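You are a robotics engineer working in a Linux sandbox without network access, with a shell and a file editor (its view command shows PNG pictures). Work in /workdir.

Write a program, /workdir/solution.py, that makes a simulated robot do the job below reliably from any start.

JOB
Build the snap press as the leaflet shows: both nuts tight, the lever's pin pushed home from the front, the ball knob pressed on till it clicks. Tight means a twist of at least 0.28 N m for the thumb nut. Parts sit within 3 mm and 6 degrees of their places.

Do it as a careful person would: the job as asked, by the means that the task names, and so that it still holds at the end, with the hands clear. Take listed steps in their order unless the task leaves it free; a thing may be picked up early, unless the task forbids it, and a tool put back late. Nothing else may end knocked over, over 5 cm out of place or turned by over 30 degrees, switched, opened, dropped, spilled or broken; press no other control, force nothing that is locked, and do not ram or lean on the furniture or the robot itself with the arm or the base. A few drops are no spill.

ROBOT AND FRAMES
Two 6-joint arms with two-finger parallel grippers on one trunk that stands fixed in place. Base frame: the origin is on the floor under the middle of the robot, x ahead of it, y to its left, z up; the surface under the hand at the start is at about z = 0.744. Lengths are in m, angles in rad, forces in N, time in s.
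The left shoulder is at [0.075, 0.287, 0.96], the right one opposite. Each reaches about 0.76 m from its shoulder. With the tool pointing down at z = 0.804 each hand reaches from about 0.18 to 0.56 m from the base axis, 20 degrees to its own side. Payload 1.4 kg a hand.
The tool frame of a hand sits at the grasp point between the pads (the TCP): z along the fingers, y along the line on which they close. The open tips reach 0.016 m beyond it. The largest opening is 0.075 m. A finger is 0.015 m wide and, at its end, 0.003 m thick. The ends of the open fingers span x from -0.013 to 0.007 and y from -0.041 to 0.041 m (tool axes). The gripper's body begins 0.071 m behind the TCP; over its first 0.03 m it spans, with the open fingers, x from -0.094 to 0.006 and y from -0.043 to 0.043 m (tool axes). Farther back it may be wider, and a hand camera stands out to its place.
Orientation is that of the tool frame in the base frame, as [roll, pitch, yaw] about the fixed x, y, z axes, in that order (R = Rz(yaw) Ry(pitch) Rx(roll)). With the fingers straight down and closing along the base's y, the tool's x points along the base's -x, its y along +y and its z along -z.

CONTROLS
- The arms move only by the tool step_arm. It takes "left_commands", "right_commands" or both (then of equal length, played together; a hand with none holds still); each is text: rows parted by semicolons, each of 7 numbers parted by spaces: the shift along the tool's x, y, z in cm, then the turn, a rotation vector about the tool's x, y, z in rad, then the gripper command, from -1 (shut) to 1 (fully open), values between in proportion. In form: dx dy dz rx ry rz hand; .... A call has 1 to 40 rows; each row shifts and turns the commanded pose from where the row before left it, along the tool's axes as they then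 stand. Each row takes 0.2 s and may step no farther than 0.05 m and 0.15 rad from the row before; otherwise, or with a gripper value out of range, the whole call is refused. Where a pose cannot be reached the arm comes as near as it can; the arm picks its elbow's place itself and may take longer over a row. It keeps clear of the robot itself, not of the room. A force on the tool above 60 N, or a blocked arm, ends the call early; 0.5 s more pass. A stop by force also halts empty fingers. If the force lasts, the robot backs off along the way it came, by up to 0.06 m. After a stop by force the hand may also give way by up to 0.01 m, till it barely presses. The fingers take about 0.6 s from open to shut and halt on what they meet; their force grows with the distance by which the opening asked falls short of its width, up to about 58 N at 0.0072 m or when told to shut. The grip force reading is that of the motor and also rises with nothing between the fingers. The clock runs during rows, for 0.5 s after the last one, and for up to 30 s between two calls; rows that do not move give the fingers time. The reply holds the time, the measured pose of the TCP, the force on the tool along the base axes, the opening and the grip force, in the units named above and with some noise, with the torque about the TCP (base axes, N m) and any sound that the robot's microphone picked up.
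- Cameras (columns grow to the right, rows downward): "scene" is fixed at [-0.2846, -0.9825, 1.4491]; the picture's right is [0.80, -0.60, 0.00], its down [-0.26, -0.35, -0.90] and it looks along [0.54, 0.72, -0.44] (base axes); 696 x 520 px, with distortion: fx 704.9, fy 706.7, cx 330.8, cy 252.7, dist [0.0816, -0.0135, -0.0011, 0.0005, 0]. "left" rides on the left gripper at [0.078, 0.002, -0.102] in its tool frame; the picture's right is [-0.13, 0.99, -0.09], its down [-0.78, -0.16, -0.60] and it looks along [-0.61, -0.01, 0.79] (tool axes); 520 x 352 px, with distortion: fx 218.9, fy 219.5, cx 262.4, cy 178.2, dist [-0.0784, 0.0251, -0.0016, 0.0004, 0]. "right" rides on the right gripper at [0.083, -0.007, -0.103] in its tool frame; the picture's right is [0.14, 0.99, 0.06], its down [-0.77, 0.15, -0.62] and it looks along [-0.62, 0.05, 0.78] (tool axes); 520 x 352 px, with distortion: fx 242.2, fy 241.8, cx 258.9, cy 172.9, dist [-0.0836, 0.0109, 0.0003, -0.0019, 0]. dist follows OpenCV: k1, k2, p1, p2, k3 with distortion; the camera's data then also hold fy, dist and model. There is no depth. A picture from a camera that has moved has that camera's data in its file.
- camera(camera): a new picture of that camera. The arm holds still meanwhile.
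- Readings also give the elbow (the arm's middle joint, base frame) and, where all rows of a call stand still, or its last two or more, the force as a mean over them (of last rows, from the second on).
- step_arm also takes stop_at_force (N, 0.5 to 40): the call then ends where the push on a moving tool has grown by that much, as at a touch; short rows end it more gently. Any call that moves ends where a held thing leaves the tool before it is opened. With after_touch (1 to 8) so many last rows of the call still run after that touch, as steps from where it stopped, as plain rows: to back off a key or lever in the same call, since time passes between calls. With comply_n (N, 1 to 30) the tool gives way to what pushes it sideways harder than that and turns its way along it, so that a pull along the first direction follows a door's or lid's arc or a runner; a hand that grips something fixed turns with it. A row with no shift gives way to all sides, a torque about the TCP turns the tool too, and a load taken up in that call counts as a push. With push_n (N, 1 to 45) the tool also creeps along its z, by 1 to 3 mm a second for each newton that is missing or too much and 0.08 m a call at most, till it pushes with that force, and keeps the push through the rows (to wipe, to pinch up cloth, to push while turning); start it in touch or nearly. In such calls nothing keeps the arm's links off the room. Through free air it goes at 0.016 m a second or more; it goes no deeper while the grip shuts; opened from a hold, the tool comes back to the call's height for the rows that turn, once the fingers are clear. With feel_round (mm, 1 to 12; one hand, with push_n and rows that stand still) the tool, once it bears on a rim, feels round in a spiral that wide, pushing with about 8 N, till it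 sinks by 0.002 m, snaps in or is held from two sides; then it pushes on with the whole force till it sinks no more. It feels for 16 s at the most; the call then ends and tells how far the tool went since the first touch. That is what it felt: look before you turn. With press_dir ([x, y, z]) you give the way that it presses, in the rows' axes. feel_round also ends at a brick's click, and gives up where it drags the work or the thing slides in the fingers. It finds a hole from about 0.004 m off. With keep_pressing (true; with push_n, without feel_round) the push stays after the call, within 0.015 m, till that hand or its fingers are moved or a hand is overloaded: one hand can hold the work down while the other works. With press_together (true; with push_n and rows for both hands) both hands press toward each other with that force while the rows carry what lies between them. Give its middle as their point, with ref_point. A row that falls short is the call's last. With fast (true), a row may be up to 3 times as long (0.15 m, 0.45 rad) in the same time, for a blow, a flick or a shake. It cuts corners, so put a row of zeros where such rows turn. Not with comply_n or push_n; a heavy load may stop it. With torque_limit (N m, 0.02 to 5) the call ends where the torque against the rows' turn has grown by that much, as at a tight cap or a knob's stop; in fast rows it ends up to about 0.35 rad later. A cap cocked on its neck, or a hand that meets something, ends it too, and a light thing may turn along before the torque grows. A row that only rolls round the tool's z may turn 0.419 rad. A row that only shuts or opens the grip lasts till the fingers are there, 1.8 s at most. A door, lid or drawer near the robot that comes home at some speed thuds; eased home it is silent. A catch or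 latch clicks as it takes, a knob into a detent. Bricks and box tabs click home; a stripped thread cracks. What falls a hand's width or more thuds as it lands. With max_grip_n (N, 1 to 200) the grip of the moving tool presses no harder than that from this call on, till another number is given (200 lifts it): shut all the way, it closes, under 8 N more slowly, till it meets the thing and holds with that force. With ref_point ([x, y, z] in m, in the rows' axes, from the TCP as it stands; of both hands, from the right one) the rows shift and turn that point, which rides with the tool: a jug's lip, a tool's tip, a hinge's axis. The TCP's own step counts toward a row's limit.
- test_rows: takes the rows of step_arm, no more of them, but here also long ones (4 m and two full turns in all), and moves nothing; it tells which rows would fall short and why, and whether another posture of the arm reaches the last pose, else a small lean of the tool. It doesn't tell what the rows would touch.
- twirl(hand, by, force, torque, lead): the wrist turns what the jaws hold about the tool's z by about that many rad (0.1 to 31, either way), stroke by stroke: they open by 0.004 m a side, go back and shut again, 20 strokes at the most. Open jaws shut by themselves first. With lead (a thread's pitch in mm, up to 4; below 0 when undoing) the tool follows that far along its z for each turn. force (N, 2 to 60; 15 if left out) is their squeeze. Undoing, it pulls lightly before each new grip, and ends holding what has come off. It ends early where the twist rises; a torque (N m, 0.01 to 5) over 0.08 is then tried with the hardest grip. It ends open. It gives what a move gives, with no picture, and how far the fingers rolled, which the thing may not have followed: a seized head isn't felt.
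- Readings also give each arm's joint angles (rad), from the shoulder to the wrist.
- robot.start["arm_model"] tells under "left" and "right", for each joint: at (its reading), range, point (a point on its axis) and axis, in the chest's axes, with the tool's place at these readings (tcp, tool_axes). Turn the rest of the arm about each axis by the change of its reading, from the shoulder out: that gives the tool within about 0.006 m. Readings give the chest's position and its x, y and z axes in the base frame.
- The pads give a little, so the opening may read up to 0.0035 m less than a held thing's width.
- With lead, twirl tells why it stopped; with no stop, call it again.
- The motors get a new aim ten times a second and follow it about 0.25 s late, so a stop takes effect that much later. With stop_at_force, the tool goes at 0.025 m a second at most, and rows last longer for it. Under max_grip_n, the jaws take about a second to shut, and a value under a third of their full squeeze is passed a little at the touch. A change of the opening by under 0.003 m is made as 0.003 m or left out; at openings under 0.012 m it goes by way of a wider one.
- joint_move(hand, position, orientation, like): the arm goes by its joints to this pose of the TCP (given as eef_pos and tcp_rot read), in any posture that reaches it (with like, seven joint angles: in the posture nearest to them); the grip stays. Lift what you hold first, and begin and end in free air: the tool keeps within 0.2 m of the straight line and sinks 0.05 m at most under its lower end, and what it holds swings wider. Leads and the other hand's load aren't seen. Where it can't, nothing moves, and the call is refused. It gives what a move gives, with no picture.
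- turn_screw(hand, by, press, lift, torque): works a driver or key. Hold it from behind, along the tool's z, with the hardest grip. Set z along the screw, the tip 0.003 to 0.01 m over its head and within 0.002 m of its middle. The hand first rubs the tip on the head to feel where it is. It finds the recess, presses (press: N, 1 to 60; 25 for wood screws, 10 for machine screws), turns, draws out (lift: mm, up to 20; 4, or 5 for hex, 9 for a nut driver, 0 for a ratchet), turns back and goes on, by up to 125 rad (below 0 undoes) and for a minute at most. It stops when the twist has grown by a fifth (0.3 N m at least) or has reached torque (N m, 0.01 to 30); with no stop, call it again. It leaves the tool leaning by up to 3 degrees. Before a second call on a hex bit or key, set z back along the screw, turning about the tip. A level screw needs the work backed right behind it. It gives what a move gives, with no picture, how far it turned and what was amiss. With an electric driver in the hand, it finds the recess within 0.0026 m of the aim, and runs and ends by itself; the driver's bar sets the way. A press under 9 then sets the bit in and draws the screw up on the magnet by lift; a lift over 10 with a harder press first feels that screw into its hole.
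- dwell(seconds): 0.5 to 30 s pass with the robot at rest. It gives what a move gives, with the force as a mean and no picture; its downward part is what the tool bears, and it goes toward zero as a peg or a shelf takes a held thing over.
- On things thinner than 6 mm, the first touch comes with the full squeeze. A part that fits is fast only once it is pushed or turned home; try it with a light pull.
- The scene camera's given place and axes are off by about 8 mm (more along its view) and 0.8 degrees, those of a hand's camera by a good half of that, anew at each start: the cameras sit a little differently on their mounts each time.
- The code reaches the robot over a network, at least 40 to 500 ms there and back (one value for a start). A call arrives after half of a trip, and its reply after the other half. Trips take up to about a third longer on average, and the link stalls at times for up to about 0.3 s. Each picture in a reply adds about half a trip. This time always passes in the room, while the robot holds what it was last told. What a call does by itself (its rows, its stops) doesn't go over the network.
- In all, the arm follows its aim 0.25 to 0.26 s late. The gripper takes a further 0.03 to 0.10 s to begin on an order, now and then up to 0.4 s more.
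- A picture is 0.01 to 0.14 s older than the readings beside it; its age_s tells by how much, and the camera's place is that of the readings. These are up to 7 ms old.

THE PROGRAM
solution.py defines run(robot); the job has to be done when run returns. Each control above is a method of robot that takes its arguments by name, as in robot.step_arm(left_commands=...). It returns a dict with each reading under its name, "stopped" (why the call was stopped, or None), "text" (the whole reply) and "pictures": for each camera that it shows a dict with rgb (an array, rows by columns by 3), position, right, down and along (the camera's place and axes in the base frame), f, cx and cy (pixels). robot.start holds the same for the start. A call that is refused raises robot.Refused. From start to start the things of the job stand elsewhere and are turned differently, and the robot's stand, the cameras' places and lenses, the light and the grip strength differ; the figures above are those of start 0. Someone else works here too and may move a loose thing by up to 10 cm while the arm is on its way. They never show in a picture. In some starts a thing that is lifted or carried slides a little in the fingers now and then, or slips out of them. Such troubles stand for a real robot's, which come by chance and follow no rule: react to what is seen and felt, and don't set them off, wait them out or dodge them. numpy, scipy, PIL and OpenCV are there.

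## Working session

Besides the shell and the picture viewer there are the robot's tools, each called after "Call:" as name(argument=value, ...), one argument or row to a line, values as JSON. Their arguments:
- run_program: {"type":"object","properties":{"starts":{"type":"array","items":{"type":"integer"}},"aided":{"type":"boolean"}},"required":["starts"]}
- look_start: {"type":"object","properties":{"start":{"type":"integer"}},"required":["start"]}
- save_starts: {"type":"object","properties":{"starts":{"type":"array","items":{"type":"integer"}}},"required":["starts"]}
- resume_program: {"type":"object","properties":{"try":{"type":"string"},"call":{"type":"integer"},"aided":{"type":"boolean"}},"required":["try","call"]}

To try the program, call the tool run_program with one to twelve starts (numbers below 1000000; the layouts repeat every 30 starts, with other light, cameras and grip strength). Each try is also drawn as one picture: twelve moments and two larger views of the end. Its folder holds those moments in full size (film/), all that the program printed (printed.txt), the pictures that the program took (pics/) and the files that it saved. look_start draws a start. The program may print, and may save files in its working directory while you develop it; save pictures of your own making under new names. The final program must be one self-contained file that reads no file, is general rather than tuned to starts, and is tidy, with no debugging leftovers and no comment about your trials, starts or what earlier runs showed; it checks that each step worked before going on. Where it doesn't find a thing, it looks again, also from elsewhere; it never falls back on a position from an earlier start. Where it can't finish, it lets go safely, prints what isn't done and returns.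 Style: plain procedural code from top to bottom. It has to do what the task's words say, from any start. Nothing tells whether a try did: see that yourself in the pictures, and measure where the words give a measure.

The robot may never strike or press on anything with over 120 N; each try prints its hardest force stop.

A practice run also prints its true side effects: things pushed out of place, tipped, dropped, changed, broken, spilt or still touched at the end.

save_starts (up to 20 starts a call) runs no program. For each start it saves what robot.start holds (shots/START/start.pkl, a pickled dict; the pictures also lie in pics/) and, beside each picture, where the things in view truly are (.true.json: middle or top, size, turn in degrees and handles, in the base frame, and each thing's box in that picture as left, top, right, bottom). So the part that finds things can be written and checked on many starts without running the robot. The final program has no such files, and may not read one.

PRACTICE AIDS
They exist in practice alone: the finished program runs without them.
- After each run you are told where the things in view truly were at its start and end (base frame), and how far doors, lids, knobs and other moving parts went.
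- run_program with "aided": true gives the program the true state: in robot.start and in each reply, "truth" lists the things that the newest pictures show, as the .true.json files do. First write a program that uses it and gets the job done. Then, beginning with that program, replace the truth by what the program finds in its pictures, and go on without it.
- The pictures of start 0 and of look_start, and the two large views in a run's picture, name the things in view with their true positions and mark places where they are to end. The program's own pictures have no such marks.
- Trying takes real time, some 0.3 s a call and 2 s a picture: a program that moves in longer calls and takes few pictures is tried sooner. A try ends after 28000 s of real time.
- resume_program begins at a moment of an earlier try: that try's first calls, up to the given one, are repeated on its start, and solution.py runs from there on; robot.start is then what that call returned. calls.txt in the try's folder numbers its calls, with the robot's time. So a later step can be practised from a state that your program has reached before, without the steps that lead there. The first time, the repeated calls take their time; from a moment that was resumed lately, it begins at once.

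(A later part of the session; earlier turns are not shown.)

View /workdir/view/a.png

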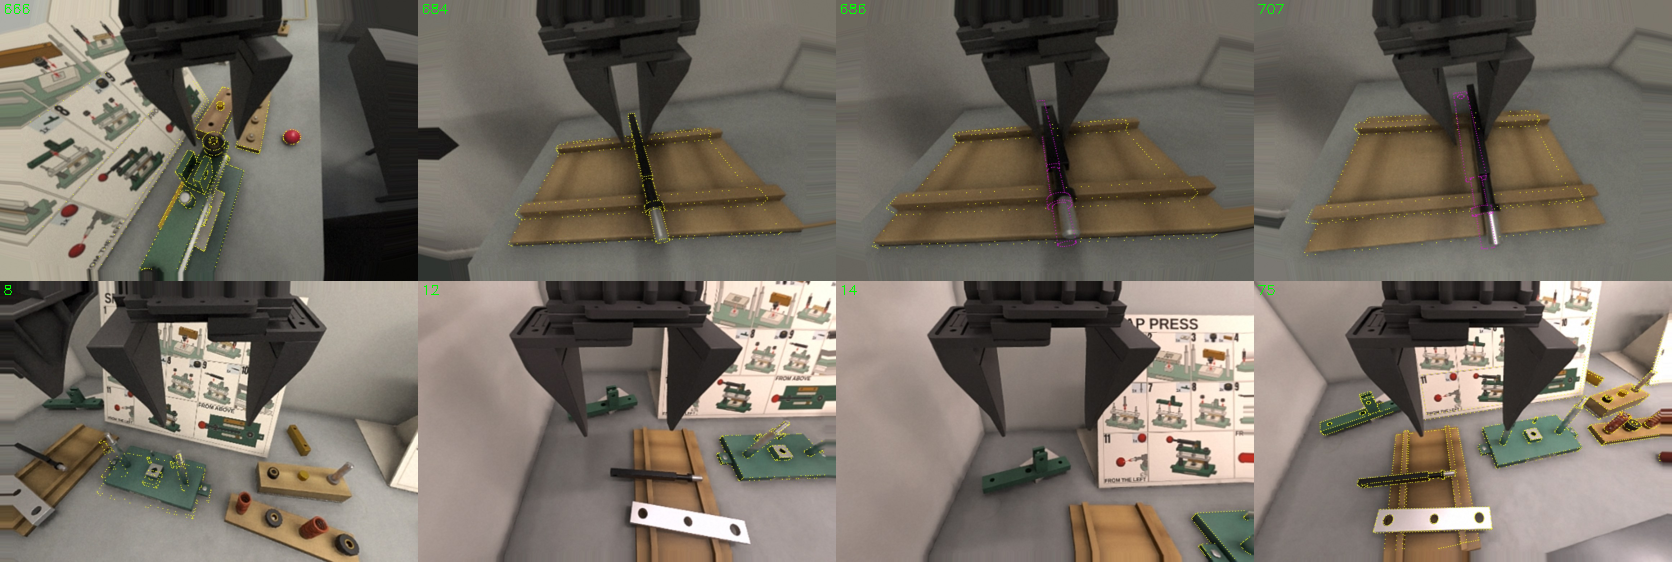

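```bash
cd /workdir; ls; wc -l src/*; cat src/a_geometry.py src/b_shapes.py src/c_belief.py
```

```text
pics
runs
shots
solution.py
src
start0
survey
tools
view
   161 src/a_geometry.py
   127 src/b_shapes.py
   182 src/c_belief.py
   219 src/d_vision.py
   135 src/e_search.py
    94 src/f_motion.py
   119 src/g_clear.py
   247 src/h_grasps.py
   195 src/i_looking.py
   227 src/j_handling.py
   122 src/k_fitting.py
    64 src/l_nuts.py
   182 src/m_job.py
  2074 total
"""Builds the snap press with two arms, guided by the hand cameras.

The parts are modelled by their edges. A Kalman filter fits these edges to every picture and so
keeps track of the parts and of the errors of the arms' readings. Grasps and paths are searched
against the same models. Poses are 4 x 4 matrices; shapes are given in mm, all else is in m.
"""
import itertools
import re

import cv2
import numpy as np
from scipy.spatial import ConvexHull
from scipy.spatial.distance import cdist
from scipy.spatial.transform import Rotation

HANDS = ('left', 'right')
OTHER = {'left': 'right', 'right': 'left'}
DEG = np.pi / 180
MM = 0.001
EX, EY, EZ = np.eye(3)

# ---------------------------------------------------------------- poses


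def pose(position=(0, 0, 0), rotvec=(0, 0, 0)):
    position, rotvec = np.broadcast_arrays(np.asarray(position, float), np.asarray(rotvec, float))
    out = np.zeros(position.shape[:-1] + (4, 4))
    out[..., :3, :3] = Rotation.from_rotvec(np.array(rotvec).reshape(-1, 3)).as_matrix().reshape(out[..., :3, :3].shape)
    out[..., :3, 3] = position
    out[..., 3, 3] = 1
    return out


def shift(x=0.0, y=0.0, z=0.0):
    return pose(np.stack(np.broadcast_arrays(x, y, z), -1))


def turn(axis, degrees):
    return pose(rotvec=np.asarray(degrees, float)[..., None] * DEG * axis)


def inverse(frame):
    out = frame.copy()
    out[..., :3, :3] = np.swapaxes(frame[..., :3, :3], -1, -2)
    out[..., :3, 3:] = -out[..., :3, :3] @ frame[..., :3, 3:]
    return out


def apply(frame, points):
    return points @ np.swapaxes(frame[..., :3, :3], -1, -2) + frame[..., None, :3, 3]


def rotvec_of(frame):
    return Rotation.from_matrix(frame[..., :3, :3].reshape(-1, 3, 3)).as_rotvec().reshape(frame.shape[:-2] + (3,))


def nudged(frame, step):
    """Shifts a frame by step[:3] and turns it about its own origin by step[3:], in the outer axes."""
    out = pose(rotvec=step[..., 3:6]) @ frame
    out[..., :3, 3] = frame[..., :3, 3] + step[..., :3]
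    return out


def difference(frame, start):
    """The step that nudges start into frame."""
    return np.concatenate([frame[..., :3, 3] - start[..., :3, 3], rotvec_of(frame @ inverse(start))], -1)


def length(vectors):
    return np.sqrt((vectors * vectors).sum(-1))


def unit(vectors):
    return vectors / (length(vectors)[..., None] + 1e-12)


def grid(*values):
    return [a.ravel() for a in np.meshgrid(*values, indexing='ij')]


def best_apart(merit, marks, count):
    """The best entries whose marks lie at least 1 apart."""
    merit, chosen = merit.copy(), []
    while len(chosen) < count and merit.max() > -1:
        chosen.append(merit.argmax())
        merit[length(marks - marks[chosen[-1]]) < 1] = -1
    return chosen


def pointing(yaw=0.0, pitch=0.0, roll=0.0):
    """A tool that points down, then leans by pitch towards the heading yaw (degrees)."""
    return turn(EZ, yaw) @ turn(EY, 180 - np.asarray(pitch)) @ turn(EZ, roll)


# ---------------------------------------------------------------- the arms

FOOT = {'left': np.array([0.06, 0.3, 0.96]), 'right': np.array([0.06, -0.3, 0.96])}
LINKS = np.array([[0, 0, 0], [0.02, 0, 0], [0, 0, 0.264], [0.245, 0, 0.06], [0.0739, 0, 0], [0, 0, 0]])
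AXES = np.array([EZ, EY, EY, EY, EZ, EX])
FLANGE = shift(0.1664, 0, -0.044) @ turn(EY, 90)
LOWEST = np.array([-2.5, -1.535, -1.535, -1.535, -1.535, -2.059])
HIGHEST = np.array([2.5, 2.059, 1.483, 1.535, 1.535, 2.059])
STRETCHED = -np.arctan2(0.245, 0.06)
STIFFNESS = np.array([80, 80, 80, 10, 10, 10])
FRICTION = np.array([0.0055, 0.011, 0.008, 0.004, 0.004, 0.006])
OPEN = 0.075


def joint_frames(hand, joints):
    """The frames of the six joints and of the tool."""
    steps = pose(LINKS, joints[..., None] * AXES)
    frames = [pose(FOOT[hand]) @ steps[..., 0, :, :]]
    for k in range(1, 6):
        frames.append(frames[-1] @ steps[..., k, :, :])
    return frames + [frames[-1] @ FLANGE]


def tool_at(hand, joints):
    return joint_frames(hand, joints)[6]


def joints_for(hand, tool):
    """The joint angles that reach a tool pose; out of reach, the elbow comes out stretched."""
    wrist = tool @ inverse(FLANGE)
    place = wrist[..., :3, 3] - FOOT[hand]
    q1 = np.arctan2(place[..., 1], place[..., 0])
    rest = turn(EZ, -q1 / DEG) @ wrist
    pitch = np.arctan2(-rest[..., 2, 0], rest[..., 0, 0])
    q5 = np.arcsin(np.clip(rest[..., 1, 0], -1, 1))
    q6 = np.arctan2(-rest[..., 1, 2], rest[..., 1, 1])
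    out = length(place[..., :2]) - LINKS[1, 0] - LINKS[4, 0] * np.cos(pitch)
    up = place[..., 2] + LINKS[4, 0] * np.sin(pitch)
    upper, fore = length(LINKS[2:4])
    bend = np.arccos(np.clip((out ** 2 + up ** 2 - upper ** 2 - fore ** 2) / (2 * upper * fore), -1, 1))
    q2 = np.arctan2(out, up) - np.arctan2(fore * np.sin(bend), upper + fore * np.cos(bend))
    q3 = bend + STRETCHED
    return np.stack([q1, q2, q3, pitch - q2 - q3, q5, q6], -1)


def room_to_move(joints):
    """The angle left before a joint meets its stop or the elbow is all but stretched."""
    stops = np.minimum(joints - LOWEST, HIGHEST - joints).min(-1)
    return np.minimum(stops, (joints[..., 2] - STRETCHED - 0.3) / 2)


def jacobian(hand, joints):
    frames = np.array(joint_frames(hand, joints))
    axes = np.einsum('kij,kj->ki', frames[:6, :3, :3], AXES)
    return np.hstack([np.cross(axes, frames[6, :3, 3] - frames[:6, :3, 3]), axes]).T


def weight_torques(hand, joints):
    frames = np.array(joint_frames(hand, joints))
    at = frames[:, :3, 3]
    masses = ((1, 1.2, (at[1] + at[2]) / 2), (2, 0.85, (at[2] + at[3]) / 2), (3, 0.45, at[4]), (5, 1.0, (at[5] + at[6]) / 2))
    moments = np.zeros((6, 3))
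    for link, mass, centre in masses:
        moments[:link + 1] += np.cross(centre - at[:link + 1], -9.81 * mass * EZ)
    return np.einsum('kij,kj,ki->k', frames[:6, :3, :3], AXES, moments)


# ---------------------------------------------------------------- shapes
# A piece is (solids, edges). A solid is (planes, centre, projector, radius): the inside of its
# planes and of a ball or cylinder. An edge row holds a point, the tangent, the normals of the two
# faces, and the radius by which the outline of something round stands off from that point.


def edge_rows(points, tangents, first=(0, 0, 0), second=(0, 0, 0), radius=0.0):
    columns = np.broadcast_arrays(points, tangents, first, second)
    return np.hstack([*columns, np.full((len(columns[0]), 1), radius)])


def line(a, b, first=(0, 0, 0), second=(0, 0, 0), radius=0.0):
    a, b = np.array([a, b], float)
    count = int(np.clip(length(b - a) / 1.5, 1, 40))
    return edge_rows(a + np.outer((np.arange(count) + 0.5) / count, b - a), unit(b - a), first, second, radius)


def spokes(radius, axis):
    angles = np.linspace(0, 360, int(12 + 2.5 * radius), endpoint=False)
    return apply(turn(axis, angles), np.roll(axis, 1)[None])[:, 0]


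def prism(corners):
    corners = np.array(list(corners), float)
    planes = np.unique(ConvexHull(corners).equations.round(6) + 0.0, axis=0)
    touches = np.abs(corners @ planes[:, :3].T + planes[:, 3]) < 0.01
    edges = []
    for i, j in itertools.combinations(range(len(planes)), 2):
        ends = corners[touches[:, i] & touches[:, j]]
        if len(ends) == 2:
            edges.append(line(*ends, planes[i, :3], planes[j, :3]))
    centre = corners.mean(0)
    return [(planes, centre, np.eye(3), length(corners - centre).max())], edges


def box(xs, ys, zs):
    return prism(itertools.product(xs, ys, zs))


def rod(radius, span, at=(0, 0, 0), axis=EZ):
    ends, out = at + np.outer(span, axis), spokes(radius, axis)
    planes = np.array([[*-axis, ends[0] @ axis], [*axis, -ends[1] @ axis]])
    edges = [edge_rows(end + radius * out, np.cross(axis, out), cap[:3], out) for end, cap in zip(ends, planes)]
    edges += [line(*ends, radius=side * radius) for side in (-1, 1)]
    return [(planes, ends.mean(0), np.eye(3) - np.outer(axis, axis), radius)], edges


def bore(radius, span, at=(0, 0, 0), axis=EZ):
    out = spokes(radius, axis)
    return [], [edge_rows(at + level * axis + radius * out, np.cross(axis, out), side * axis, side * axis)
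                for level, side in zip(span, (-1, 1))]


def window(half, span):
    corners = half * np.array([(1, 1), (-1, 1), (-1, -1), (1, -1)])
    return [], [line((*corners[k - 1], level), (*corners[k], level), side * EZ, side * EZ)
                for k in range(4) for level, side in zip(span, (-1, 1))]


def ball(radius, height):
    tangents = Rotation.random(48, 0).apply(EX)
    return [(np.array([[0, 0, -1, 0]]), height * EZ, np.eye(3), radius)], [edge_rows(height * EZ, tangents, radius=radius)]


def distance_to(solids, points):
    """A lower bound of the distance; negative inside."""
    return np.min([np.maximum((points @ planes[:, :3].T + planes[:, 3]).max(-1), length((points - centre) @ projector) - radius)
                   for planes, centre, projector, radius in solids], 0)


def shape(colour, *pieces, painted=1):
    """The first solids have the colour. Short edges, which tell the most, tend to come first."""
    solids = [solid for piece in pieces for solid in piece[0]]
    lines = [rows for piece in pieces for rows in piece[1]]
    edges = np.vstack(lines)[np.argsort(np.hstack([RANDOM.exponential(len(rows) ** 0.7, len(rows)) for rows in lines]))]
    filled = sum(distance_to(solids, edges[:, :3] + a * edges[:, 6:9] + b * edges[:, 9:12]) < -0.05
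                 for a, b in ((0.3, 0.3), (0.3, -0.3), (-0.3, 0.3)))
    edges = edges[(filled % 2 == 0) | (edges[:, 12] != 0)]
    girth = np.abs(edges[:, 12:]) * np.sqrt(np.maximum(1 - edges[:, 3:6] ** 2, 0))
    low, high = (edges[:, :3] - girth).min(0), (edges[:, :3] + girth).max(0)
    inside = low + (high - low) * (np.outer(np.arange(2000), [0.8192, 0.6710, 0.5497]) % 1)
    inside = inside[distance_to(solids[:painted], inside) < -1]
    rim = np.c_[edges[:, :3], np.abs(edges[:, 12])]
    rim = rim[best_apart(length(rim - rim.mean(0)) + rim[:, 3], rim / (4 + length(high - low) / 15), 60)]
    return dict(colour=colour, solids=solids, edges=edges, low=low, high=high, rim=rim, inside=inside[:25], middle=inside.mean(0))


RANDOM = np.random.default_rng(0)
POSTS = [(0, 70, 0), (0, -70, 0)]
PIVOT = (0, -24, 47)
EASEL = shift(z=3) @ turn(EY, -60.4)
PRINTED = [((x, -204, 0), (x, 204, 0)) for x in (11, 99, 188, 276)] + [((11, y, 0), (276, y, 0)) for y in (-204, 204)]
SHAPES = {
    'base': shape('green', box((-47.5, 51), (-99.7, 99.7), (0, 17)), box((-12, 12), (-122, 122), (0, 7)),
                  box((-14, 14), (-14, 14), (17, 31)), bore(6.1, (17, 31)),
                  *[rod(7, (17, 102), at) for at in POSTS], *[rod(3.7, (102, 127), at) for at in POSTS],
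                  rod(2.6, (17, 35), (39, 28, 0)), rod(2.6, (17, 35), (39, -28, 0))),
    'die table': shape('white', *[(box(xs, ys, (0, 14))[0], []) for side in (-1, 1) for xs, ys in (
                           ((-26, 26), (14.5 * side, 42 * side)), ((14.5 * side, 26 * side), (-42, 42)))],
                       ([], box((-26, 26), (-42, 42), (0, 14))[1]), window(14.5, (0, 14)), painted=4),
    'lower die': shape('dark', rod(11, (0, 11)), rod(5.75, (-13, 0)), bore(8, (5, 11.3)), bore(4.6, (5, 11.3))),
    'fence': shape('yellow', box((-8, 8), (-42, 42), (0, 27)), bore(3.3, (0, 27), (0, 28, 0)), bore(3.3, (0, 27), (0, -28, 0))),
    'spring': shape('red', rod(10.2, (0, 50)), bore(7.7, (0, 50))),
    'guide bar': shape('white', box((-15, 15), (-88, 88), (0, 12)), bore(6.4, (0, 12)), *[bore(7.5, (0, 12), at) for at in POSTS]),
    'ram': shape('steel', rod(6, (8, 62)), rod(10, (0, 8)), rod(6, (-26, 0))),
    'head': shape('green', box((-15, 15), (-88, 88), (0, 14)), box((5.5, 12), (-37, -13), (14, 58)),
                  box((-12, -5.5), (-37, -13), (14, 58)), box((-5.5, 5.5), (-37, -13), (14, 37)),
                  bore(6.4, (0, 14)), bore(4.1, (-12, 12), PIVOT, EX), *[bore(4.4, (0, 14), at) for at in POSTS]),
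    'nut': shape('dark', rod(13.4, (0, 13)), bore(5.9, (0, 13)), bore(4.3, (0, 13))),
    'lever': shape('dark', box((-5, 5), (-9, 110), (-9, 9)), bore(4.2, (-5, 5), axis=EX),
                   rod(5, (110, 133), axis=EY), rod(8, (133, 138), axis=EY), rod(5, (138, 158), axis=EY), painted=3),
    'pin': shape('yellow', rod(8.75, (0, 13.4)), rod(3.8, (-27, 0))),
    'knob': shape('red', ball(16.6, 13.8), bore(9.2, (0,)), bore(5.4, (0,))),
    'rack': shape('wood', box((-28, 28), (-84, 84), (0, 36))),
    'peg board': shape('wood', box((-26, 26), (-108, 108), (0, 13.5))),
    'parts board': shape('wood', box((-114, 114), (-73, 73), (0, 6)), box((-114, 114), (43, 52.5), (6, 17.5)),
                         box((-114, 114), (-52.5, -43), (6, 17.5))),
    'other board': shape('wood', box((-57, 57), (-57, 57), (0, 13.5)), (box((-46, 46), (-46, 46), (13.5, 42))[0], [])),
    'leaflet': shape('paper', prism(apply(EASEL, np.transpose(grid((0, 308), (-214, 214), (-3, 0))))),
                     (box((6, 200), (-214, 214), (0, 6))[0], [line(*ends) for ends in apply(EASEL, np.array(PRINTED))])),
}
FINGER_RIM = np.array([(6.5, 0, 16), (6.5, 2.7, 16), (6.5, 5.3, 2), (6.5, 6.9, -8), (6.5, 10.4, -18), (6.5, 15.5, -30)])
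FINGER = prism([(6, 0, 16), (-6, 0, 16), (6, 3, 16), (-6, 3, 16), (-50, 0, -45), (-50, 21, -45),
                (10, 0, -62), (10, 27, -62), (-56, 0, -62), (-56, 27, -62)])[0]
PALM = box((-94, 11), (-52, 52), (-190, -59))[0]


# ---------------------------------------------------------------- what is known
# A thing has a frame (in the room, or in the hand that holds it) and a size. An arm has errors:
# 6 joint offsets, 4 sags, 6 for its foot, 7 that change as it moves, and 6 for its camera's mount.

ARM_DOUBT = np.r_[[0.02] * 3, [0.05] * 3, 0.001, 0.001, 0.005, 0.005, [0.006] * 3, [0.015] * 3,
                  0.002, [0.0005] * 3, [0.0025] * 3, [0.0045] * 3, [0.006] * 3]
PLAY = slice(16, 23)
REACH_DOUBT = np.r_[0, [0.01] * 3, [0.015] * 3]
BACKLASH = 0.003
arms = {}
things = {}
state = {}


def begin(robot):
    things.clear()
    state.update(robot=robot, spread=np.diag(np.r_[ARM_DOUBT, ARM_DOUBT, np.zeros(7 * 22)] ** 2))
    for k, hand in enumerate(HANDS):
        arms[hand] = dict(errors=np.zeros(len(ARM_DOUBT)), slots=np.arange(len(ARM_DOUBT)) + k * len(ARM_DOUBT),
                          opening=OPEN, bias=np.zeros(6), load=np.zeros(6))
        arms[hand]['errors'][6:10] = 0.0012, 0.0012, 0.008, 0.008
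    take_readings(robot.start)
    for hand, arm in arms.items():
        arm.update(aim=arm['read'], mount=inverse(arm['read']) @ camera_reading(robot.start['pictures'][hand]))


def camera_reading(picture):
    axes = Rotation.from_matrix(np.c_[picture['right'], picture['down'], picture['along']])
    return pose(picture['position'], axes.as_rotvec())


def strain_of(hand, joints):
    """The joint torques with which a pressing arm bears on what it touches."""
    arm = arms[hand]
    if not arm['load'].any():
        return np.zeros(6)
    lead = joints_for(hand, arm['aim']) - arm['bias'] - joints
    return STIFFNESS * (lead - np.clip(lead, -FRICTION / 2, FRICTION / 2))


def take_readings(reply):
    state['readings'] = reply
    for hand, arm in arms.items():
        read = pose(reply[hand + '_eef_pos'], Rotation.from_euler('xyz', reply[hand + '_tcp_rot']).as_rotvec())
        joints = joints_for(hand, read)
        weight = weight_torques(hand, joints) - reply.setdefault(hand + '_strain', strain_of(hand, joints))
        hanging = arm.get('joints', joints) + np.sign(weight) * (np.abs(weight) > 0.1) * 10
        joints = reply.setdefault(hand + '_links', np.clip(hanging, joints - BACKLASH, joints + BACKLASH))
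        moved = np.abs(joints - arm.get('joints', joints))
        arm.update(read=read, joints=joints, width=reply[hand + '_width'], squeeze=reply[hand + '_grip_force'],
                   force=np.array(reply.get(hand + '_mean force', reply[hand + '_ft_force'])),
                   torque=np.array(reply[hand + '_ft_torque']))
        sag = weight[:, None] * np.eye(4)[[0, 0, 1, 2, 3, 3]]
        arm['to_joints'] = np.hstack([np.eye(6), sag, np.zeros((6, 6)), np.eye(6, 1), np.zeros((6, 12))])
        arm['to_tool'] = np.hstack([np.zeros((6, 10)), lever_arm(read[:3, 3] - FOOT[hand]), np.eye(6, 13, 1)])
        kept = np.exp(-np.maximum(np.r_[moved[0], [moved.sum() / 40] * 6] - 0.0002, 0) / 0.02)
        slots, spread = arm['slots'][PLAY], state['spread']
        arm['errors'][PLAY] *= kept
        spread[slots] *= kept[:, None]
        spread[:, slots] *= kept
        spread[slots, slots] += (1 - kept ** 2) * (ARM_DOUBT[PLAY] ** 2 + (REACH_DOUBT * max(STRETCHED + 0.9 - joints[2], 0)) ** 2)
    correct(np.zeros(len(state['spread'])))


def lever_arm(offset):
    """Carries a small step of a rigid body over to a point that lies at this offset."""
    out = np.eye(6)
    out[:3, 3:] = np.cross(offset, np.eye(3))
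    return out


def in_axes_of(frame):
    out = np.eye(7)
    out[:6, :6] = np.kron(np.eye(2), frame[:3, :3].T)
    return out


def correct(change):
    for hand, arm in arms.items():
        errors = arm['errors'] = arm['errors'] + change[arm['slots']]
        arm['tool'] = nudged(tool_at(hand, arm['joints'] + arm['to_joints'] @ errors), arm['to_tool'] @ errors)
    for thing in things.values():
        step = change[thing['slots']]
        thing['frame'] = nudged(thing['frame'], step)
        thing['size'] *= 1 + step[6]


def fuse(slopes, surprise, noise):
    """The Kalman update by a measurement that differs by surprise from what was expected."""
    cross = slopes @ state['spread']
    gain = np.linalg.solve(cross @ slopes.T + np.diag(np.square(noise) + np.zeros(len(slopes))), cross).T
    spread = state['spread'] - gain @ cross
    state['spread'] = (spread + spread.T) / 2
    correct(gain @ surprise)


def camera_frame(hand):
    arm = arms[hand]
    return arm['tool'] @ nudged(arm['mount'], arm['errors'][-6:])


def frame_of(name):
    thing = things[name]
    return arms[thing['hand']]['tool'] @ thing['frame'] if thing['hand'] else thing['frame']


def tool_slopes(hand, point):
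    """How a point that rides with the tool shifts and turns with each unknown."""
    arm = arms[hand]
    out = np.zeros((7, len(state['spread'])))
    out[:6, arm['slots']] = lever_arm(point - arm['tool'][:3, 3]) @ (jacobian(hand, arm['joints']) @ arm['to_joints'] + arm['to_tool'])
    return out


def camera_slopes(hand, point):
    out = tool_slopes(hand, point)
    out[:6, arms[hand]['slots'][-6:]] = lever_arm(point - camera_frame(hand)[:3, 3]) @ in_axes_of(arms[hand]['tool']).T[:6, :6]
    return out


def slopes_of(name, point=None):
    thing, origin = things[name], frame_of(name)[:3, 3]
    out = np.eye(7, len(state['spread']), thing['slots'][0])
    if thing['hand']:
        out = in_axes_of(arms[thing['hand']]['tool']).T @ out + tool_slopes(thing['hand'], origin)
    if point is not None:
        out[:6] = lever_arm(point - origin) @ out[:6]
    return out


def believe(name, frame, size, slopes, doubt, hand=None):
    """Sets a thing anew: it follows the other unknowns by slopes, and is doubted beyond that."""
    slots = 2 * len(ARM_DOUBT) + 7 * len(things) + np.arange(7)
    thing = things.setdefault(name, dict(slots=slots, shape=SHAPES[kind_of(name)], built=name == 'base', fast=False, tried=[]))
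    if hand:
        frame, slopes = inverse(arms[hand]['tool']) @ frame, in_axes_of(arms[hand]['tool']) @ slopes
    thing.update(frame=frame, size=size, hand=hand, lost=False)
    spread, slots = state['spread'], thing['slots']
    cross = slopes @ spread
    spread[slots], spread[:, slots] = cross, cross.T
    spread[np.ix_(slots, slots)] = cross @ slopes.T
    loosen(name, doubt)


def loosen(name, doubt):
    slots = things[name]['slots']
    state['spread'][slots, slots] += np.square(doubt) + 1e-12


def doubt_of(across, up, tilt, yaw, size=0.0):
    """From mm and degrees."""
    return np.array([across * MM, across * MM, up * MM, tilt * DEG, tilt * DEG, yaw * DEG, size])


def believe_on(name, support, place, doubt):
    """Sets a thing at a place (mm) in the frame of its support."""
    frame = placed(support, place)
    believe(name, frame, things[support]['size'], slopes_of(support, frame[:3, 3]), doubt)


def scaled(place, size):
    out = place.copy()
    out[..., :3, 3] *= size * MM
    return out


def placed(support, place):
    return frame_of(support) @ scaled(place, things[support]['size'])


def kind_of(name):
    return name.rstrip(' 12')


def present():
    return [name for name, thing in things.items() if not thing['lost']]


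def table_height():
    return things['base']['frame'][2, 3]
```

```bash
cd /workdir; cat src/d_vision.py src/e_search.py
```

```text
# ---------------------------------------------------------------- pictures

CANVAS = np.array([580, 390])
MIRROR = np.diag([1.0, -1, 1, 1])
ANCHORS = ('base', 'head')


def develop(hand, picture):
    """Undoes the distortion and works out the edges and colours of a picture."""
    lens = np.array([[picture['f'], 0, picture['cx']], [0, picture['fy'], picture['cy']], [0, 0, 1]])
    ideal = np.array([[picture['f'], 0, CANVAS[0] / 2], [0, picture['f'], CANVAS[1] / 2], [0, 0, 1]])
    maps = cv2.initUndistortRectifyMap(lens, np.array(picture['dist']), None, ideal, tuple(CANVAS), cv2.CV_32FC1)
    rgb = cv2.remap(np.float32(picture['rgb']), *maps, cv2.INTER_CUBIC, borderMode=cv2.BORDER_REPLICATE)
    valid = cv2.remap(np.ones(picture['rgb'].shape[:2], np.uint8), *maps, cv2.INTER_NEAREST)
    shot = dict(hand=hand, f=picture['f'], rgb=rgb, camera=camera_frame(hand), readings=state['readings'], seen={})
    shot['valid'] = cv2.erode(valid, np.ones((9, 9)), borderValue=0)
    shot['clear'] = cv2.erode(np.uint8(depth_map(shot, gripper_solids(hand)) > 0.5), np.ones((9, 9))) * shot['valid']
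    rgb = np.maximum(rgb, 0) * (120 / np.median(rgb[shot['clear'] > 0][::7] + 1, axis=0))
    grey = rgb @ np.float32([0.3, 0.59, 0.11])
    red, green, blue = np.moveaxis(np.log(cv2.GaussianBlur(rgb, (0, 0), 1) + 8), 2, 0)
    plain = ramp(np.abs(red - green) + np.abs(green - blue), 0.5, 0.25)
    light = green - np.log(cv2.medianBlur(np.uint8(np.minimum(grey * 0.7, 255)), 81) / np.float32(0.7) + 8)
    shot['colours'] = dict(
        green=ramp(green - red, 0.12, 0.3), red=ramp(red - green, 0.5, 0.8) * ramp(green - blue, 1.0, 0.6),
        yellow=ramp(green - blue, 0.4, 0.9), wood=ramp(red - blue, 0.25, 0.5) * ramp(red - green, 0.8, 0.55),
        white=ramp(light, 0.05, 0.35) * plain, paper=ramp(grey, 110, 160) * plain, steel=plain,
        dark=ramp(np.maximum(red, green) - np.log(128), -0.3, -0.8))
    return with_image(shot, cv2.GaussianBlur(np.dstack([grey, 0.7 * (rgb[..., 0] - grey), 0.5 * (rgb[..., 2] - grey)]), (0, 0), 0.5))


def with_image(shot, image):
    smooth = cv2.GaussianBlur(image, (0, 0), 0.7)
    gx, gy = cv2.Sobel(smooth, -1, 1, 0) / 8, cv2.Sobel(smooth, -1, 0, 1) / 8
    xx, xy, yy = (gx * gx).sum(2), (gx * gy).sum(2), (gy * gy).sum(2)
    return dict(shot, image=image, lines=np.dstack([xx - yy, 2 * xy]) * (shot['valid'] / (xx + yy + 16))[..., None])


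def coils_filled(shot, frame):
    """The picture with the gaps shut between the coils of a spring that has this frame in the camera's axes."""
    ends = apply(frame, np.outer((0.022, 0.028), EZ))
    half = np.clip(np.diff(ends[:, :2] / ends[:, 2:], axis=0)[0] * shot['f'] / 2, -10, 10).round().astype(int)
    stroke = cv2.line(np.zeros((21, 21), np.uint8), (10 - half).tolist(), (10 + half).tolist(), 1)
    return with_image(shot, cv2.morphologyEx(shot['image'] * np.float32([0.6, -1.5, 1]), cv2.MORPH_OPEN, stroke))


def ramp(values, none, full):
    return np.float32(np.clip((values - none) / (full - none), 0, 1))


def sample(image, pixels, method=cv2.INTER_LINEAR):
    return cv2.remap(image, np.float32(np.clip(pixels, -50, 1000)), None, method)


def gripper_solids(hand):
    tool, half = arms[hand]['tool'], shift(y=arms[hand]['width'] / 2)
    return [(PALM, tool, 1), (FINGER, tool @ half, 1), (FINGER, tool @ MIRROR @ half, 1)]


def depth_behind(eye, points, bodies, grown=-0.15):
    """How far points lie behind the first of the bodies (solids, frame, size), these being grown by some mm."""
    free = np.ones(len(points))
    for solids, frame, size in bodies:
        local = apply(inverse(frame), np.vstack([eye, points])) / (size * MM)
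        start, rays = local[0], local[1:] - local[0]
        for planes, centre, projector, radius in solids:
            origin, course = (start - centre) @ projector, rays @ projector
            a, b = (course * course).sum(1), course @ origin
            root = np.sqrt(np.maximum(b * b - a * (origin @ origin - (radius + grown) ** 2), 0))
            if root.any():
                rates = planes[:, :3] @ rays.T + 1e-9
                crossing = (grown - planes[:, :3] @ start - planes[:, 3])[:, None] / rates
                enter = np.maximum(np.where(rates < 0, crossing, 0).max(0), (-b - root) / a)
                leave = np.minimum(np.where(rates > 0, crossing, 1).min(0), (-b + root) / a)
                free = np.where(enter < np.minimum(leave, free), enter, free)
    return (1 - free) * length(points - eye)


def depth_map(shot, bodies):
    columns, rows = np.meshgrid(np.arange(2, CANVAS[0], 5), np.arange(2, CANVAS[1], 5))
    rays = np.c_[(np.c_[columns.ravel(), rows.ravel()] - CANVAS / 2) / shot['f'], np.ones(rows.size)]
    depth = 1 - depth_behind(shot['camera'][:3, 3], apply(shot['camera'], rays), bodies, 1) / length(rays)
    return np.float32(depth).reshape(rows.shape).repeat(5, 0).repeat(5, 1)


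def outline(edges, frame, size, f):
    """Projects edges by frames in the camera's axes: points, pixels, normals, and which face the camera."""
    rotation, size = np.swapaxes(frame[..., :3, :3], -1, -2), np.float32(size * MM)[..., None]
    points, tangents = apply(frame, edges[:, :3] * size[..., None]), edges[:, 3:6] @ rotation
    towards = -(points @ frame[..., :3, :3])
    facing = ((towards * edges[:, 6:9]).sum(-1) >= 0) | ((towards * edges[:, 9:12]).sum(-1) >= 0)
    if edges[:, 12].any():
        sideways, radius = np.cross(tangents, points), edges[:, 12] * size
        points = points + sideways * (radius / np.sqrt(np.maximum((sideways * sideways).sum(-1) - radius ** 2, 1e-5)))[..., None]
    flat = points[..., :2] / np.maximum(points[..., 2:], 0.02)
    normals = unit(tangents[..., :2] - flat * tangents[..., 2:])[..., ::-1] * np.float32([1, -1])
    return points, flat * f + np.float32(CANVAS / 2), normals, facing & (points[..., 2] > 0.03)


def doubled(normals):
    return np.stack([normals[..., 0] ** 2 - normals[..., 1] ** 2, 2 * normals[..., 0] * normals[..., 1]], -1)


def visible_edges(shot, edges, frame, size, bodies):
    camera = shot['camera']
    points, pixels, normals, shown = outline(edges, inverse(camera) @ frame, size, shot['f'])
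    shown &= sample(shot['valid'], pixels[None], cv2.INTER_NEAREST)[0] > 0
    if shown.any():
        sight = camera[:3, 3], apply(camera, points[shown])
        shown[shown] = np.maximum(depth_behind(*sight, bodies), depth_behind(*sight, shot['grippers'], 1.2)) < 1.2 * MM
    cells = np.c_[pixels // 3, doubled(normals) > 0.5][shown] @ [4000, 4, 2, 1]
    return edges[shown][np.sort(np.unique(cells, return_index=True)[1])][:260]


def all_bodies(without=()):
    return [(things[name]['shape']['solids'], frame_of(name), things[name]['size']) for name in present() if name not in without]


def nearest_edges(shot, pixels, normals, reach):
    """How far along its normal each pixel is from an edge in the picture, and how clear that edge is."""
    steps = np.arange(-reach - 1, reach + 1.01, 0.5)
    across = pixels[:, None] + steps[:, None] * normals[:, None]
    along = (normals[:, ::-1] * [1, -1])[:, None]
    profile = sum(sample(shot['image'], across + k * along, cv2.INTER_CUBIC) for k in (-1, 0, 1)) / 3
    slope = length(profile[:, 2:] - profile[:, :-2])
    before, here, after, steps = slope[:, :-2], slope[:, 1:-1], slope[:, 2:], steps[2:-2]
    clarity = ((here > before) & (here >= after) & (here > 2.5)) * here / (here + 5)
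    best = np.arange(len(pixels)), (clarity * np.exp(-(steps / reach) ** 2)).argmax(1)
    return (steps + 0.25 * np.clip((before - after) / np.minimum(before - 2 * here + after, -1e-6), -1, 1))[best], clarity[best]


def fit_edges(shot, edges, frame, size, spread):
    """The step of a frame (camera's axes) and size that lays the edges on the picture's; its weight; the share that fits."""
    def project(step):
        moved = nudged(frame, step)
        points, pixels, normals, _ = outline(edges, moved, size * (1 + step[6]), shot['f'])
        offsets = (points - moved[:3, 3])[:, None]
        motion = np.hstack([np.eye(3) + 0 * offsets, np.cross(np.eye(3), offsets), offsets]) / points[:, None, 2:]
        return pixels, normals, shot['f'] * motion[..., :2] - (pixels - CANVAS / 2)[:, None] * motion[..., 2:]

    root = np.linalg.cholesky(spread + 1e-11 * np.eye(7))
    best = np.zeros(7)
    pixels, normals, flow = project(best)
    scatter = np.sqrt(np.einsum('nik,ij,njk->', flow, spread, flow) / len(flow) / 2)
    if scatter > 1.2:
        tries = 1.2 * RANDOM.normal(size=(int(min(200 * scatter, 2000)), 7))
        for blur in np.geomspace(min(scatter / 2 + 0.5, 5), 1, 5):
            lines = sample(cv2.GaussianBlur(shot['lines'], (0, 0), blur), pixels[:120] + np.tensordot(tries @ root.T, flow[:120], (1, 1)))
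            merit = (lines * doubled(normals[:120])).sum(2).mean(1) - 0.001 * (tries * tries).sum(1)
            tries = np.tile(tries[np.argsort(-merit)[:10]], (30, 1))
            tries[10:] += RANDOM.normal(size=(290, 7)) * 0.6 * blur / scatter
        best = tries[0]
    for reach in (3, 2, 1.5):
        pixels, normals, flow = project(root @ best)
        offsets, clarity = nearest_edges(shot, pixels, normals, reach)
        slopes = (flow * normals[:, None]).sum(2)
        rows = slopes @ root
        wanted = offsets + rows @ best
        for tolerance in (reach, reach / 2, 0.6):
            agree = clarity / (1 + ((wanted - rows @ best) / tolerance) ** 2) ** 2
            weights = agree / (0.3 ** 2 * (1 + len(agree) / 30))
            best = np.linalg.solve((rows.T * weights) @ rows + np.eye(7), (rows.T * weights) @ wanted)
    share = np.mean(clarity * (np.abs(wanted - rows @ best) < 0.7))
    return root @ best, (slopes.T * weights) @ slopes, (slopes.T * weights) @ wanted, share


def fuse_fit(slopes, weight, pull, flaws=np.zeros(7)):
    """Flaws are what the fit may be off by however sharp the edges are."""
    damping = np.linalg.inv(np.eye(7) + weight * flaws ** 2)
    values, vectors = np.linalg.eigh(damping @ weight)
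    values = np.sqrt(np.maximum(values, 1e-3))
    fuse((vectors * values).T @ slopes, damping @ pull @ vectors / values, 1.0)


def fit_fingers(shot):
    """Corrects the camera's mount by the outline of the empty fingers."""
    hand = shot['hand']
    tool, camera = arms[hand]['tool'], camera_frame(hand)
    rims = [(FINGER_RIM + EY * arms[hand]['width'] / MM / 2) * [1, side, 1] for side in (-1, 1)]
    edges = np.vstack([line(a, b) for rim in rims for a, b in [*zip(rim, rim[1:]), rim[:2], rim[:2]]])
    slopes = in_axes_of(camera) @ (tool_slopes(hand, tool[:3, 3]) - camera_slopes(hand, tool[:3, 3]))
    _, weight, pull, share = fit_edges(shot, edges, inverse(camera) @ tool, 1, slopes @ state['spread'] @ slopes.T)
    if share > 0.6:
        fuse_fit(slopes, weight, pull)
    return share


def is_anchor(shot, name):
    """Whether a picture that shows the thing out of place tells of the arm rather than of the thing."""
    return name in ANCHORS and things[name]['built'] and shot['seen'].get('base', 0) <= 0.4


def fit_thing(shot, name, least=0.4):
    """Fits a thing to a picture. Gives the share of its edges that fit, or None if too few are in view."""
    thing, frame, hand = things[name], frame_of(name), shot['hand']
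    camera = shot['camera'] = camera_frame(hand)
    edges = visible_edges(shot, thing['shape']['edges'], frame, thing['size'], all_bodies())
    if len(edges) < max(16, 0.07 * len(thing['shape']['edges'])):
        return None
    slopes = in_axes_of(camera) @ (slopes_of(name) - camera_slopes(hand, frame[:3, 3]))
    pixels = outline(edges, inverse(camera) @ frame, thing['size'], shot['f'])[1]
    distance, flaw = length(frame[:3, 3] - camera[:3, 3]), 0.001 + 0.25 / length(pixels.std(0))
    flaws = np.r_[distance * np.array([0.0006, 0.0006, flaw]), flaw, flaw, flaw, 2 * flaw]
    spread = slopes @ state['spread'] @ slopes.T + np.diag(flaws ** 2)
    slots = arms[hand]['slots'][PLAY][1:] if is_anchor(shot, name) else thing['slots'][:6]
    jolt = slopes[:, slots] * (doubt_of(1.5, 1.5, 1, 1) if thing['hand'] or is_anchor(shot, name) else doubt_of(1.5, 0.2, 0.2, 1))[:6]
    view = coils_filled(shot, inverse(camera) @ frame) if kind_of(name) == 'spring' else shot
    near, wide = [fit_edges(view, edges, inverse(camera) @ frame, thing['size'], spread + more) for more in (0, jolt @ jolt.T)]
    jolted = wide[3] > max(near[3], least) + 0.07
    step, weight, pull, share = wide if jolted else near
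    if jolted:
        state['spread'][slots, slots] += np.linalg.solve(slopes[:6, slots], step[:6]) ** 2 + doubt_of(0.3, 0.3, 0.2, 0.2)[:6] ** 2
    if share > least:
        fuse_fit(slopes, weight, pull, flaws)
        shot['camera'] = camera_frame(hand)
    shot['seen'][name] = share
    shot.setdefault('jolted', {})[name] = jolted
    return share


# ---------------------------------------------------------------- finding things

# How each kind may rest on the table (mm), and by how much its height, tilt and size may differ from that.
LYING = turn(EX, 90)
SEARCH_ROUNDS = ((3.5, 0.6, 40), (2.8, 0.7, 25), (2, 0.6, 16), (1.6, 0.45, 10), (1.3, 0.3, 7), (1, 0.2, 4), (0.8, 0.15, 3), (0.7, 0.08, 1))
ALIKE = {'yellow': 'wood'}
RESTS = {
    'base': ([pose()], (0.012, 3, 3, 0)),
    'leaflet': ([pose()], (0, 0, 0, 0.03)),
    'rack': ([pose()], (0.002, 0, 0, 0)),
    'peg board': ([pose()], (0.002, 0, 0, 0)),
    'parts board': ([pose()], (0.002, 0, 0, 0.05)),
    'other board': ([pose()], (0.002, 0, 0, 0.05)),
    'die table': ([shift(z=2)], (0.004, 3, 3, 0)),
    'fence': ([pose(), shift(z=8) @ turn(EY, 90)], (0.002, 2, 2, 0)),
    'guide bar': ([shift(z=18), pose()], (0.003, 2, 1, 0)),
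    'head': ([shift(z=9), shift(z=18) @ turn(EY, 90), shift(z=18) @ turn(EY, -90)], (0.008, 7, 4, 0)),
    'lever': ([shift(z=27), shift(z=9), shift(z=23) @ turn(EY, 90), shift(z=6) @ turn(EY, 90)], (0.003, 3, 2, 0)),
    'knob': ([pose()], (0.002, 0, 0, 0)),
    'lower die': ([shift(z=9) @ turn(EX, 68), shift(z=11) @ turn(EX, 180)], (0.003, 8, 0, 0)),
    'spring': ([pose(), shift(z=10) @ LYING], (0.004, 2, 2, 0)),
    'nut': ([pose(), shift(z=13) @ LYING], (0.004, 2, 2, 0)),
    'ram': ([shift(z=10) @ turn(EX, 94)], (0.003, 5, 0, 0)),
    'pin': ([shift(z=9) @ LYING], (0.003, 6, 0, 0)),
}


def prepare_search(shot, colour):
    """Marks what the known things hide, and which edges and colour they account for."""
    unlike = [name for name, thing in things.items() if thing['shape']['colour'] not in (colour, 'paper', ALIKE.get(colour))]
    shot['new colour'] = shot['colours'][colour] * np.where(depth_map(shot, all_bodies(unlike)) < 0.99, np.float32(0.5), 1)
    shot['depth'] = depth_map(shot, all_bodies() + shot['grippers']) * shot['clear']
    known = np.zeros(CANVAS[::-1], np.uint8)
    for name in present():
        frame, size = inverse(shot['camera']) @ frame_of(name), things[name]['size']
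        _, pixels, _, facing = outline(things[name]['shape']['edges'], frame, size, shot['f'])
        known[tuple(np.clip(pixels[facing].round(), 0, CANVAS - 1).astype(int).T[::-1])] = 1
    shot['new lines'] = shot['lines'] * (1 - np.float32(0.7) * cv2.dilate(known, np.ones((5, 5))))[..., None]


def likeness(kind, shots, frames, sizes, blur=None, count=60):
    """How well a kind, set at each of the frames, agrees with the pictures in colour and (given a blur) in edges."""
    form, frames = SHAPES[kind], np.float32(frames)
    inside, edges = np.float32(form['inside'][:count // 6] * MM), np.float32(form['edges'][:count])
    colour, colour_count, lines, line_count = 0, 0.5 * len(inside), 0, 0.4 * len(edges)
    for shot in shots:
        seen_as = np.float32(inverse(shot['camera'])) @ frames
        points = apply(seen_as, inside)
        pixels = points[..., :2] / np.maximum(points[..., 2:], 0.02) * shot['f'] + np.float32(CANVAS / 2)
        shown = points[..., 2] < sample(shot['depth'], pixels, cv2.INTER_NEAREST) + 0.015
        if not shown.any():
            continue
        colour += (sample(shot['new colour'], pixels) * shown).sum(1)
        colour_count += shown.sum(1)
        if blur:
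            points, pixels, normals, shown = outline(edges, seen_as, sizes, shot['f'])
            shown &= points[..., 2] < sample(shot['depth'], pixels, cv2.INTER_NEAREST) + 0.015
            lines += ((sample(cv2.GaussianBlur(shot['new lines'], (0, 0), blur), pixels) * doubled(normals)).sum(2) * shown).sum(1)
            line_count += shown.sum(1)
    return (0.15 + 0.85 * colour / colour_count) * (lines / line_count if blur else 1) + np.zeros(len(frames))


def search(kind, shots, low, high, level, size, yaws=range(0, 360, 12), height=None, tumbled=False):
    """The frame, size and likeness of the best match of a kind in a rectangle. Tumbled, it may lie aslant on other things."""
    rests, (rise, roll, pitch, growth) = RESTS[kind]
    if height:
        rests, rise, roll, pitch = [shift(z=height)], 0.001, 0, 0
    middle = pose(SHAPES[kind]['middle'] * MM)
    rests = scaled(np.array(rests), size) @ middle
    rests[:, :2, 3] = 0
    spots = shift(*RANDOM.uniform(low, high, (int(np.prod(np.subtract(high, low)) * 25000) + 200, 2)).T, level)
    if tumbled:
        tops = depth_behind(spots[0, :3, 3] + 20 * EZ, spots[:, :3, 3], all_bodies(('leaflet 1', 'leaflet 2')))
        spots, rise, roll, pitch = spots @ shift(z=tops * RANDOM.choice((0.5, 1), len(tops))), 0.008, 15, 15
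    merit = likeness(kind, shots, spots @ turn(EZ, RANDOM.choice(yaws, len(spots))) @ rests[0] @ inverse(middle), size)
    spots = spots[best_apart(merit, spots[:, :2, 3] / 0.008, min(3000 // len(yaws), 400))]
    spot, yaw = grid(range(len(spots)), yaws)
    frames = spots[spot] @ turn(EZ, yaw) @ rests[np.maximum(RANDOM.integers(-1, len(rests), len(spot)), 0)]
    sizes, kept = np.full(len(frames), size), 0
    swing = min(0.008 / (length(SHAPES[kind]['high'] - SHAPES[kind]['low']) * MM / 2), 0.2)
    for blur, spread, count in SEARCH_ROUNDS:
        noise = RANDOM.normal(size=(len(frames), 7)) * [0.008, 0.008, rise, roll * DEG, pitch * DEG, swing, growth] * spread
        noise[:kept] = 0
        frames = nudged(frames, noise[:, :6] * [1, 1, 1, 0, 0, 1]) @ pose(rotvec=noise[:, 3:6] * [1, 1, 0])
        frames[kept::7] = nudged(frames[kept::7], np.r_[np.zeros(5), np.pi * (len(yaws) > 20)])
        frames[kept:] = frames[kept:] @ shift(y=RANDOM.standard_cauchy(len(frames) - kept).clip(-10, 10) * 0.003 * spread)
        sizes = np.clip(sizes + noise[:, 6], size - 3 * growth, size + 3 * growth)
        merit = likeness(kind, shots, frames @ inverse(middle), sizes, blur, int(np.clip(220 / blur, 60, 220)))
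        best = best_apart(merit, np.c_[frames[:, :2, 3] / 0.015, frames[:, :3, 1] * 5, frames[:, 2, 0] * 1.5], count)
        frames, sizes, kept = np.tile(frames[best], (800 // count, 1, 1)), np.tile(sizes[best], 800 // count), len(best)
    if not roll:
        frames[0, 2, 3] = level + rests[0, 2, 3]
    return frames[0] @ inverse(middle), sizes[0], merit.max()


def find(name, shots, low, high, **options):
    """Sets a thing at its best match in a rectangle, given from the middle of the base; gives the likeness."""
    base, kind = things['base'], kind_of(name)
    if name in things:
        things[name]['lost'] = True
    for shot in shots:
        prepare_search(shot, SHAPES[kind]['colour'])
    middle = base['frame'][:2, 3]
    _, roll, _, growth = RESTS[kind][1]
    frame, size, merit = search(kind, shots, middle + low, middle + high, table_height(), 0.98 if growth else base['size'], **options)
    slopes = slopes_of('base', frame[:3, 3])
    slopes[6] *= not growth
    doubt = doubt_of(2, 0.3, 1, 0) if 'height' in options else doubt_of(3, 2 * (roll > 0), 0.4 * roll, 2, growth / 2)
    believe(name, frame, size, slopes, doubt_of(3, 3, 5, 5) if options.get('tumbled') else doubt)
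    return merit


def find_base(hand, shots):
    """Finds the base while the arm's errors are still unknown, and takes their first measure from it."""
    found = []
    for shot in shots:
        shot['depth'], shot['new lines'], shot['new colour'] = np.float32(shot['clear']), shot['lines'], shot['colours']['green']
        found.append(search('base', [shot], (0.3, -0.2), (0.62, 0.32), 0.74, 0.97, yaws=(-9, -3, 3, 9)) + (shot,))
    frame, size, merit, shot = max(found, key=lambda entry: entry[2])
    if merit < 0.07:
        return False
    seen_as = inverse(shot['camera']) @ frame
    if 'base' not in things:
        believe('base', shift(*frame[:2, 3], 0.74), size, np.zeros((7, len(state['spread']))), doubt_of(50, 8, 0, 6, 0.03))
    now = state['readings']
    take_readings(shot['readings'])
    frame = camera_frame(hand) @ scaled(seen_as, things['base']['size'] / size / MM)
    slopes = slopes_of('base') - camera_slopes(hand, frame[:3, 3])
    slopes[:3] -= np.outer(frame[:3, 3] - camera_frame(hand)[:3, 3], slopes[6])
    fuse(slopes[:6], difference(frame, frame_of('base')), doubt_of(3, 3, 1.5, 1.5)[:6])
    found = (fit_thing(shot, 'base') or 0) > 0.4
    take_readings(now)
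    return found
```

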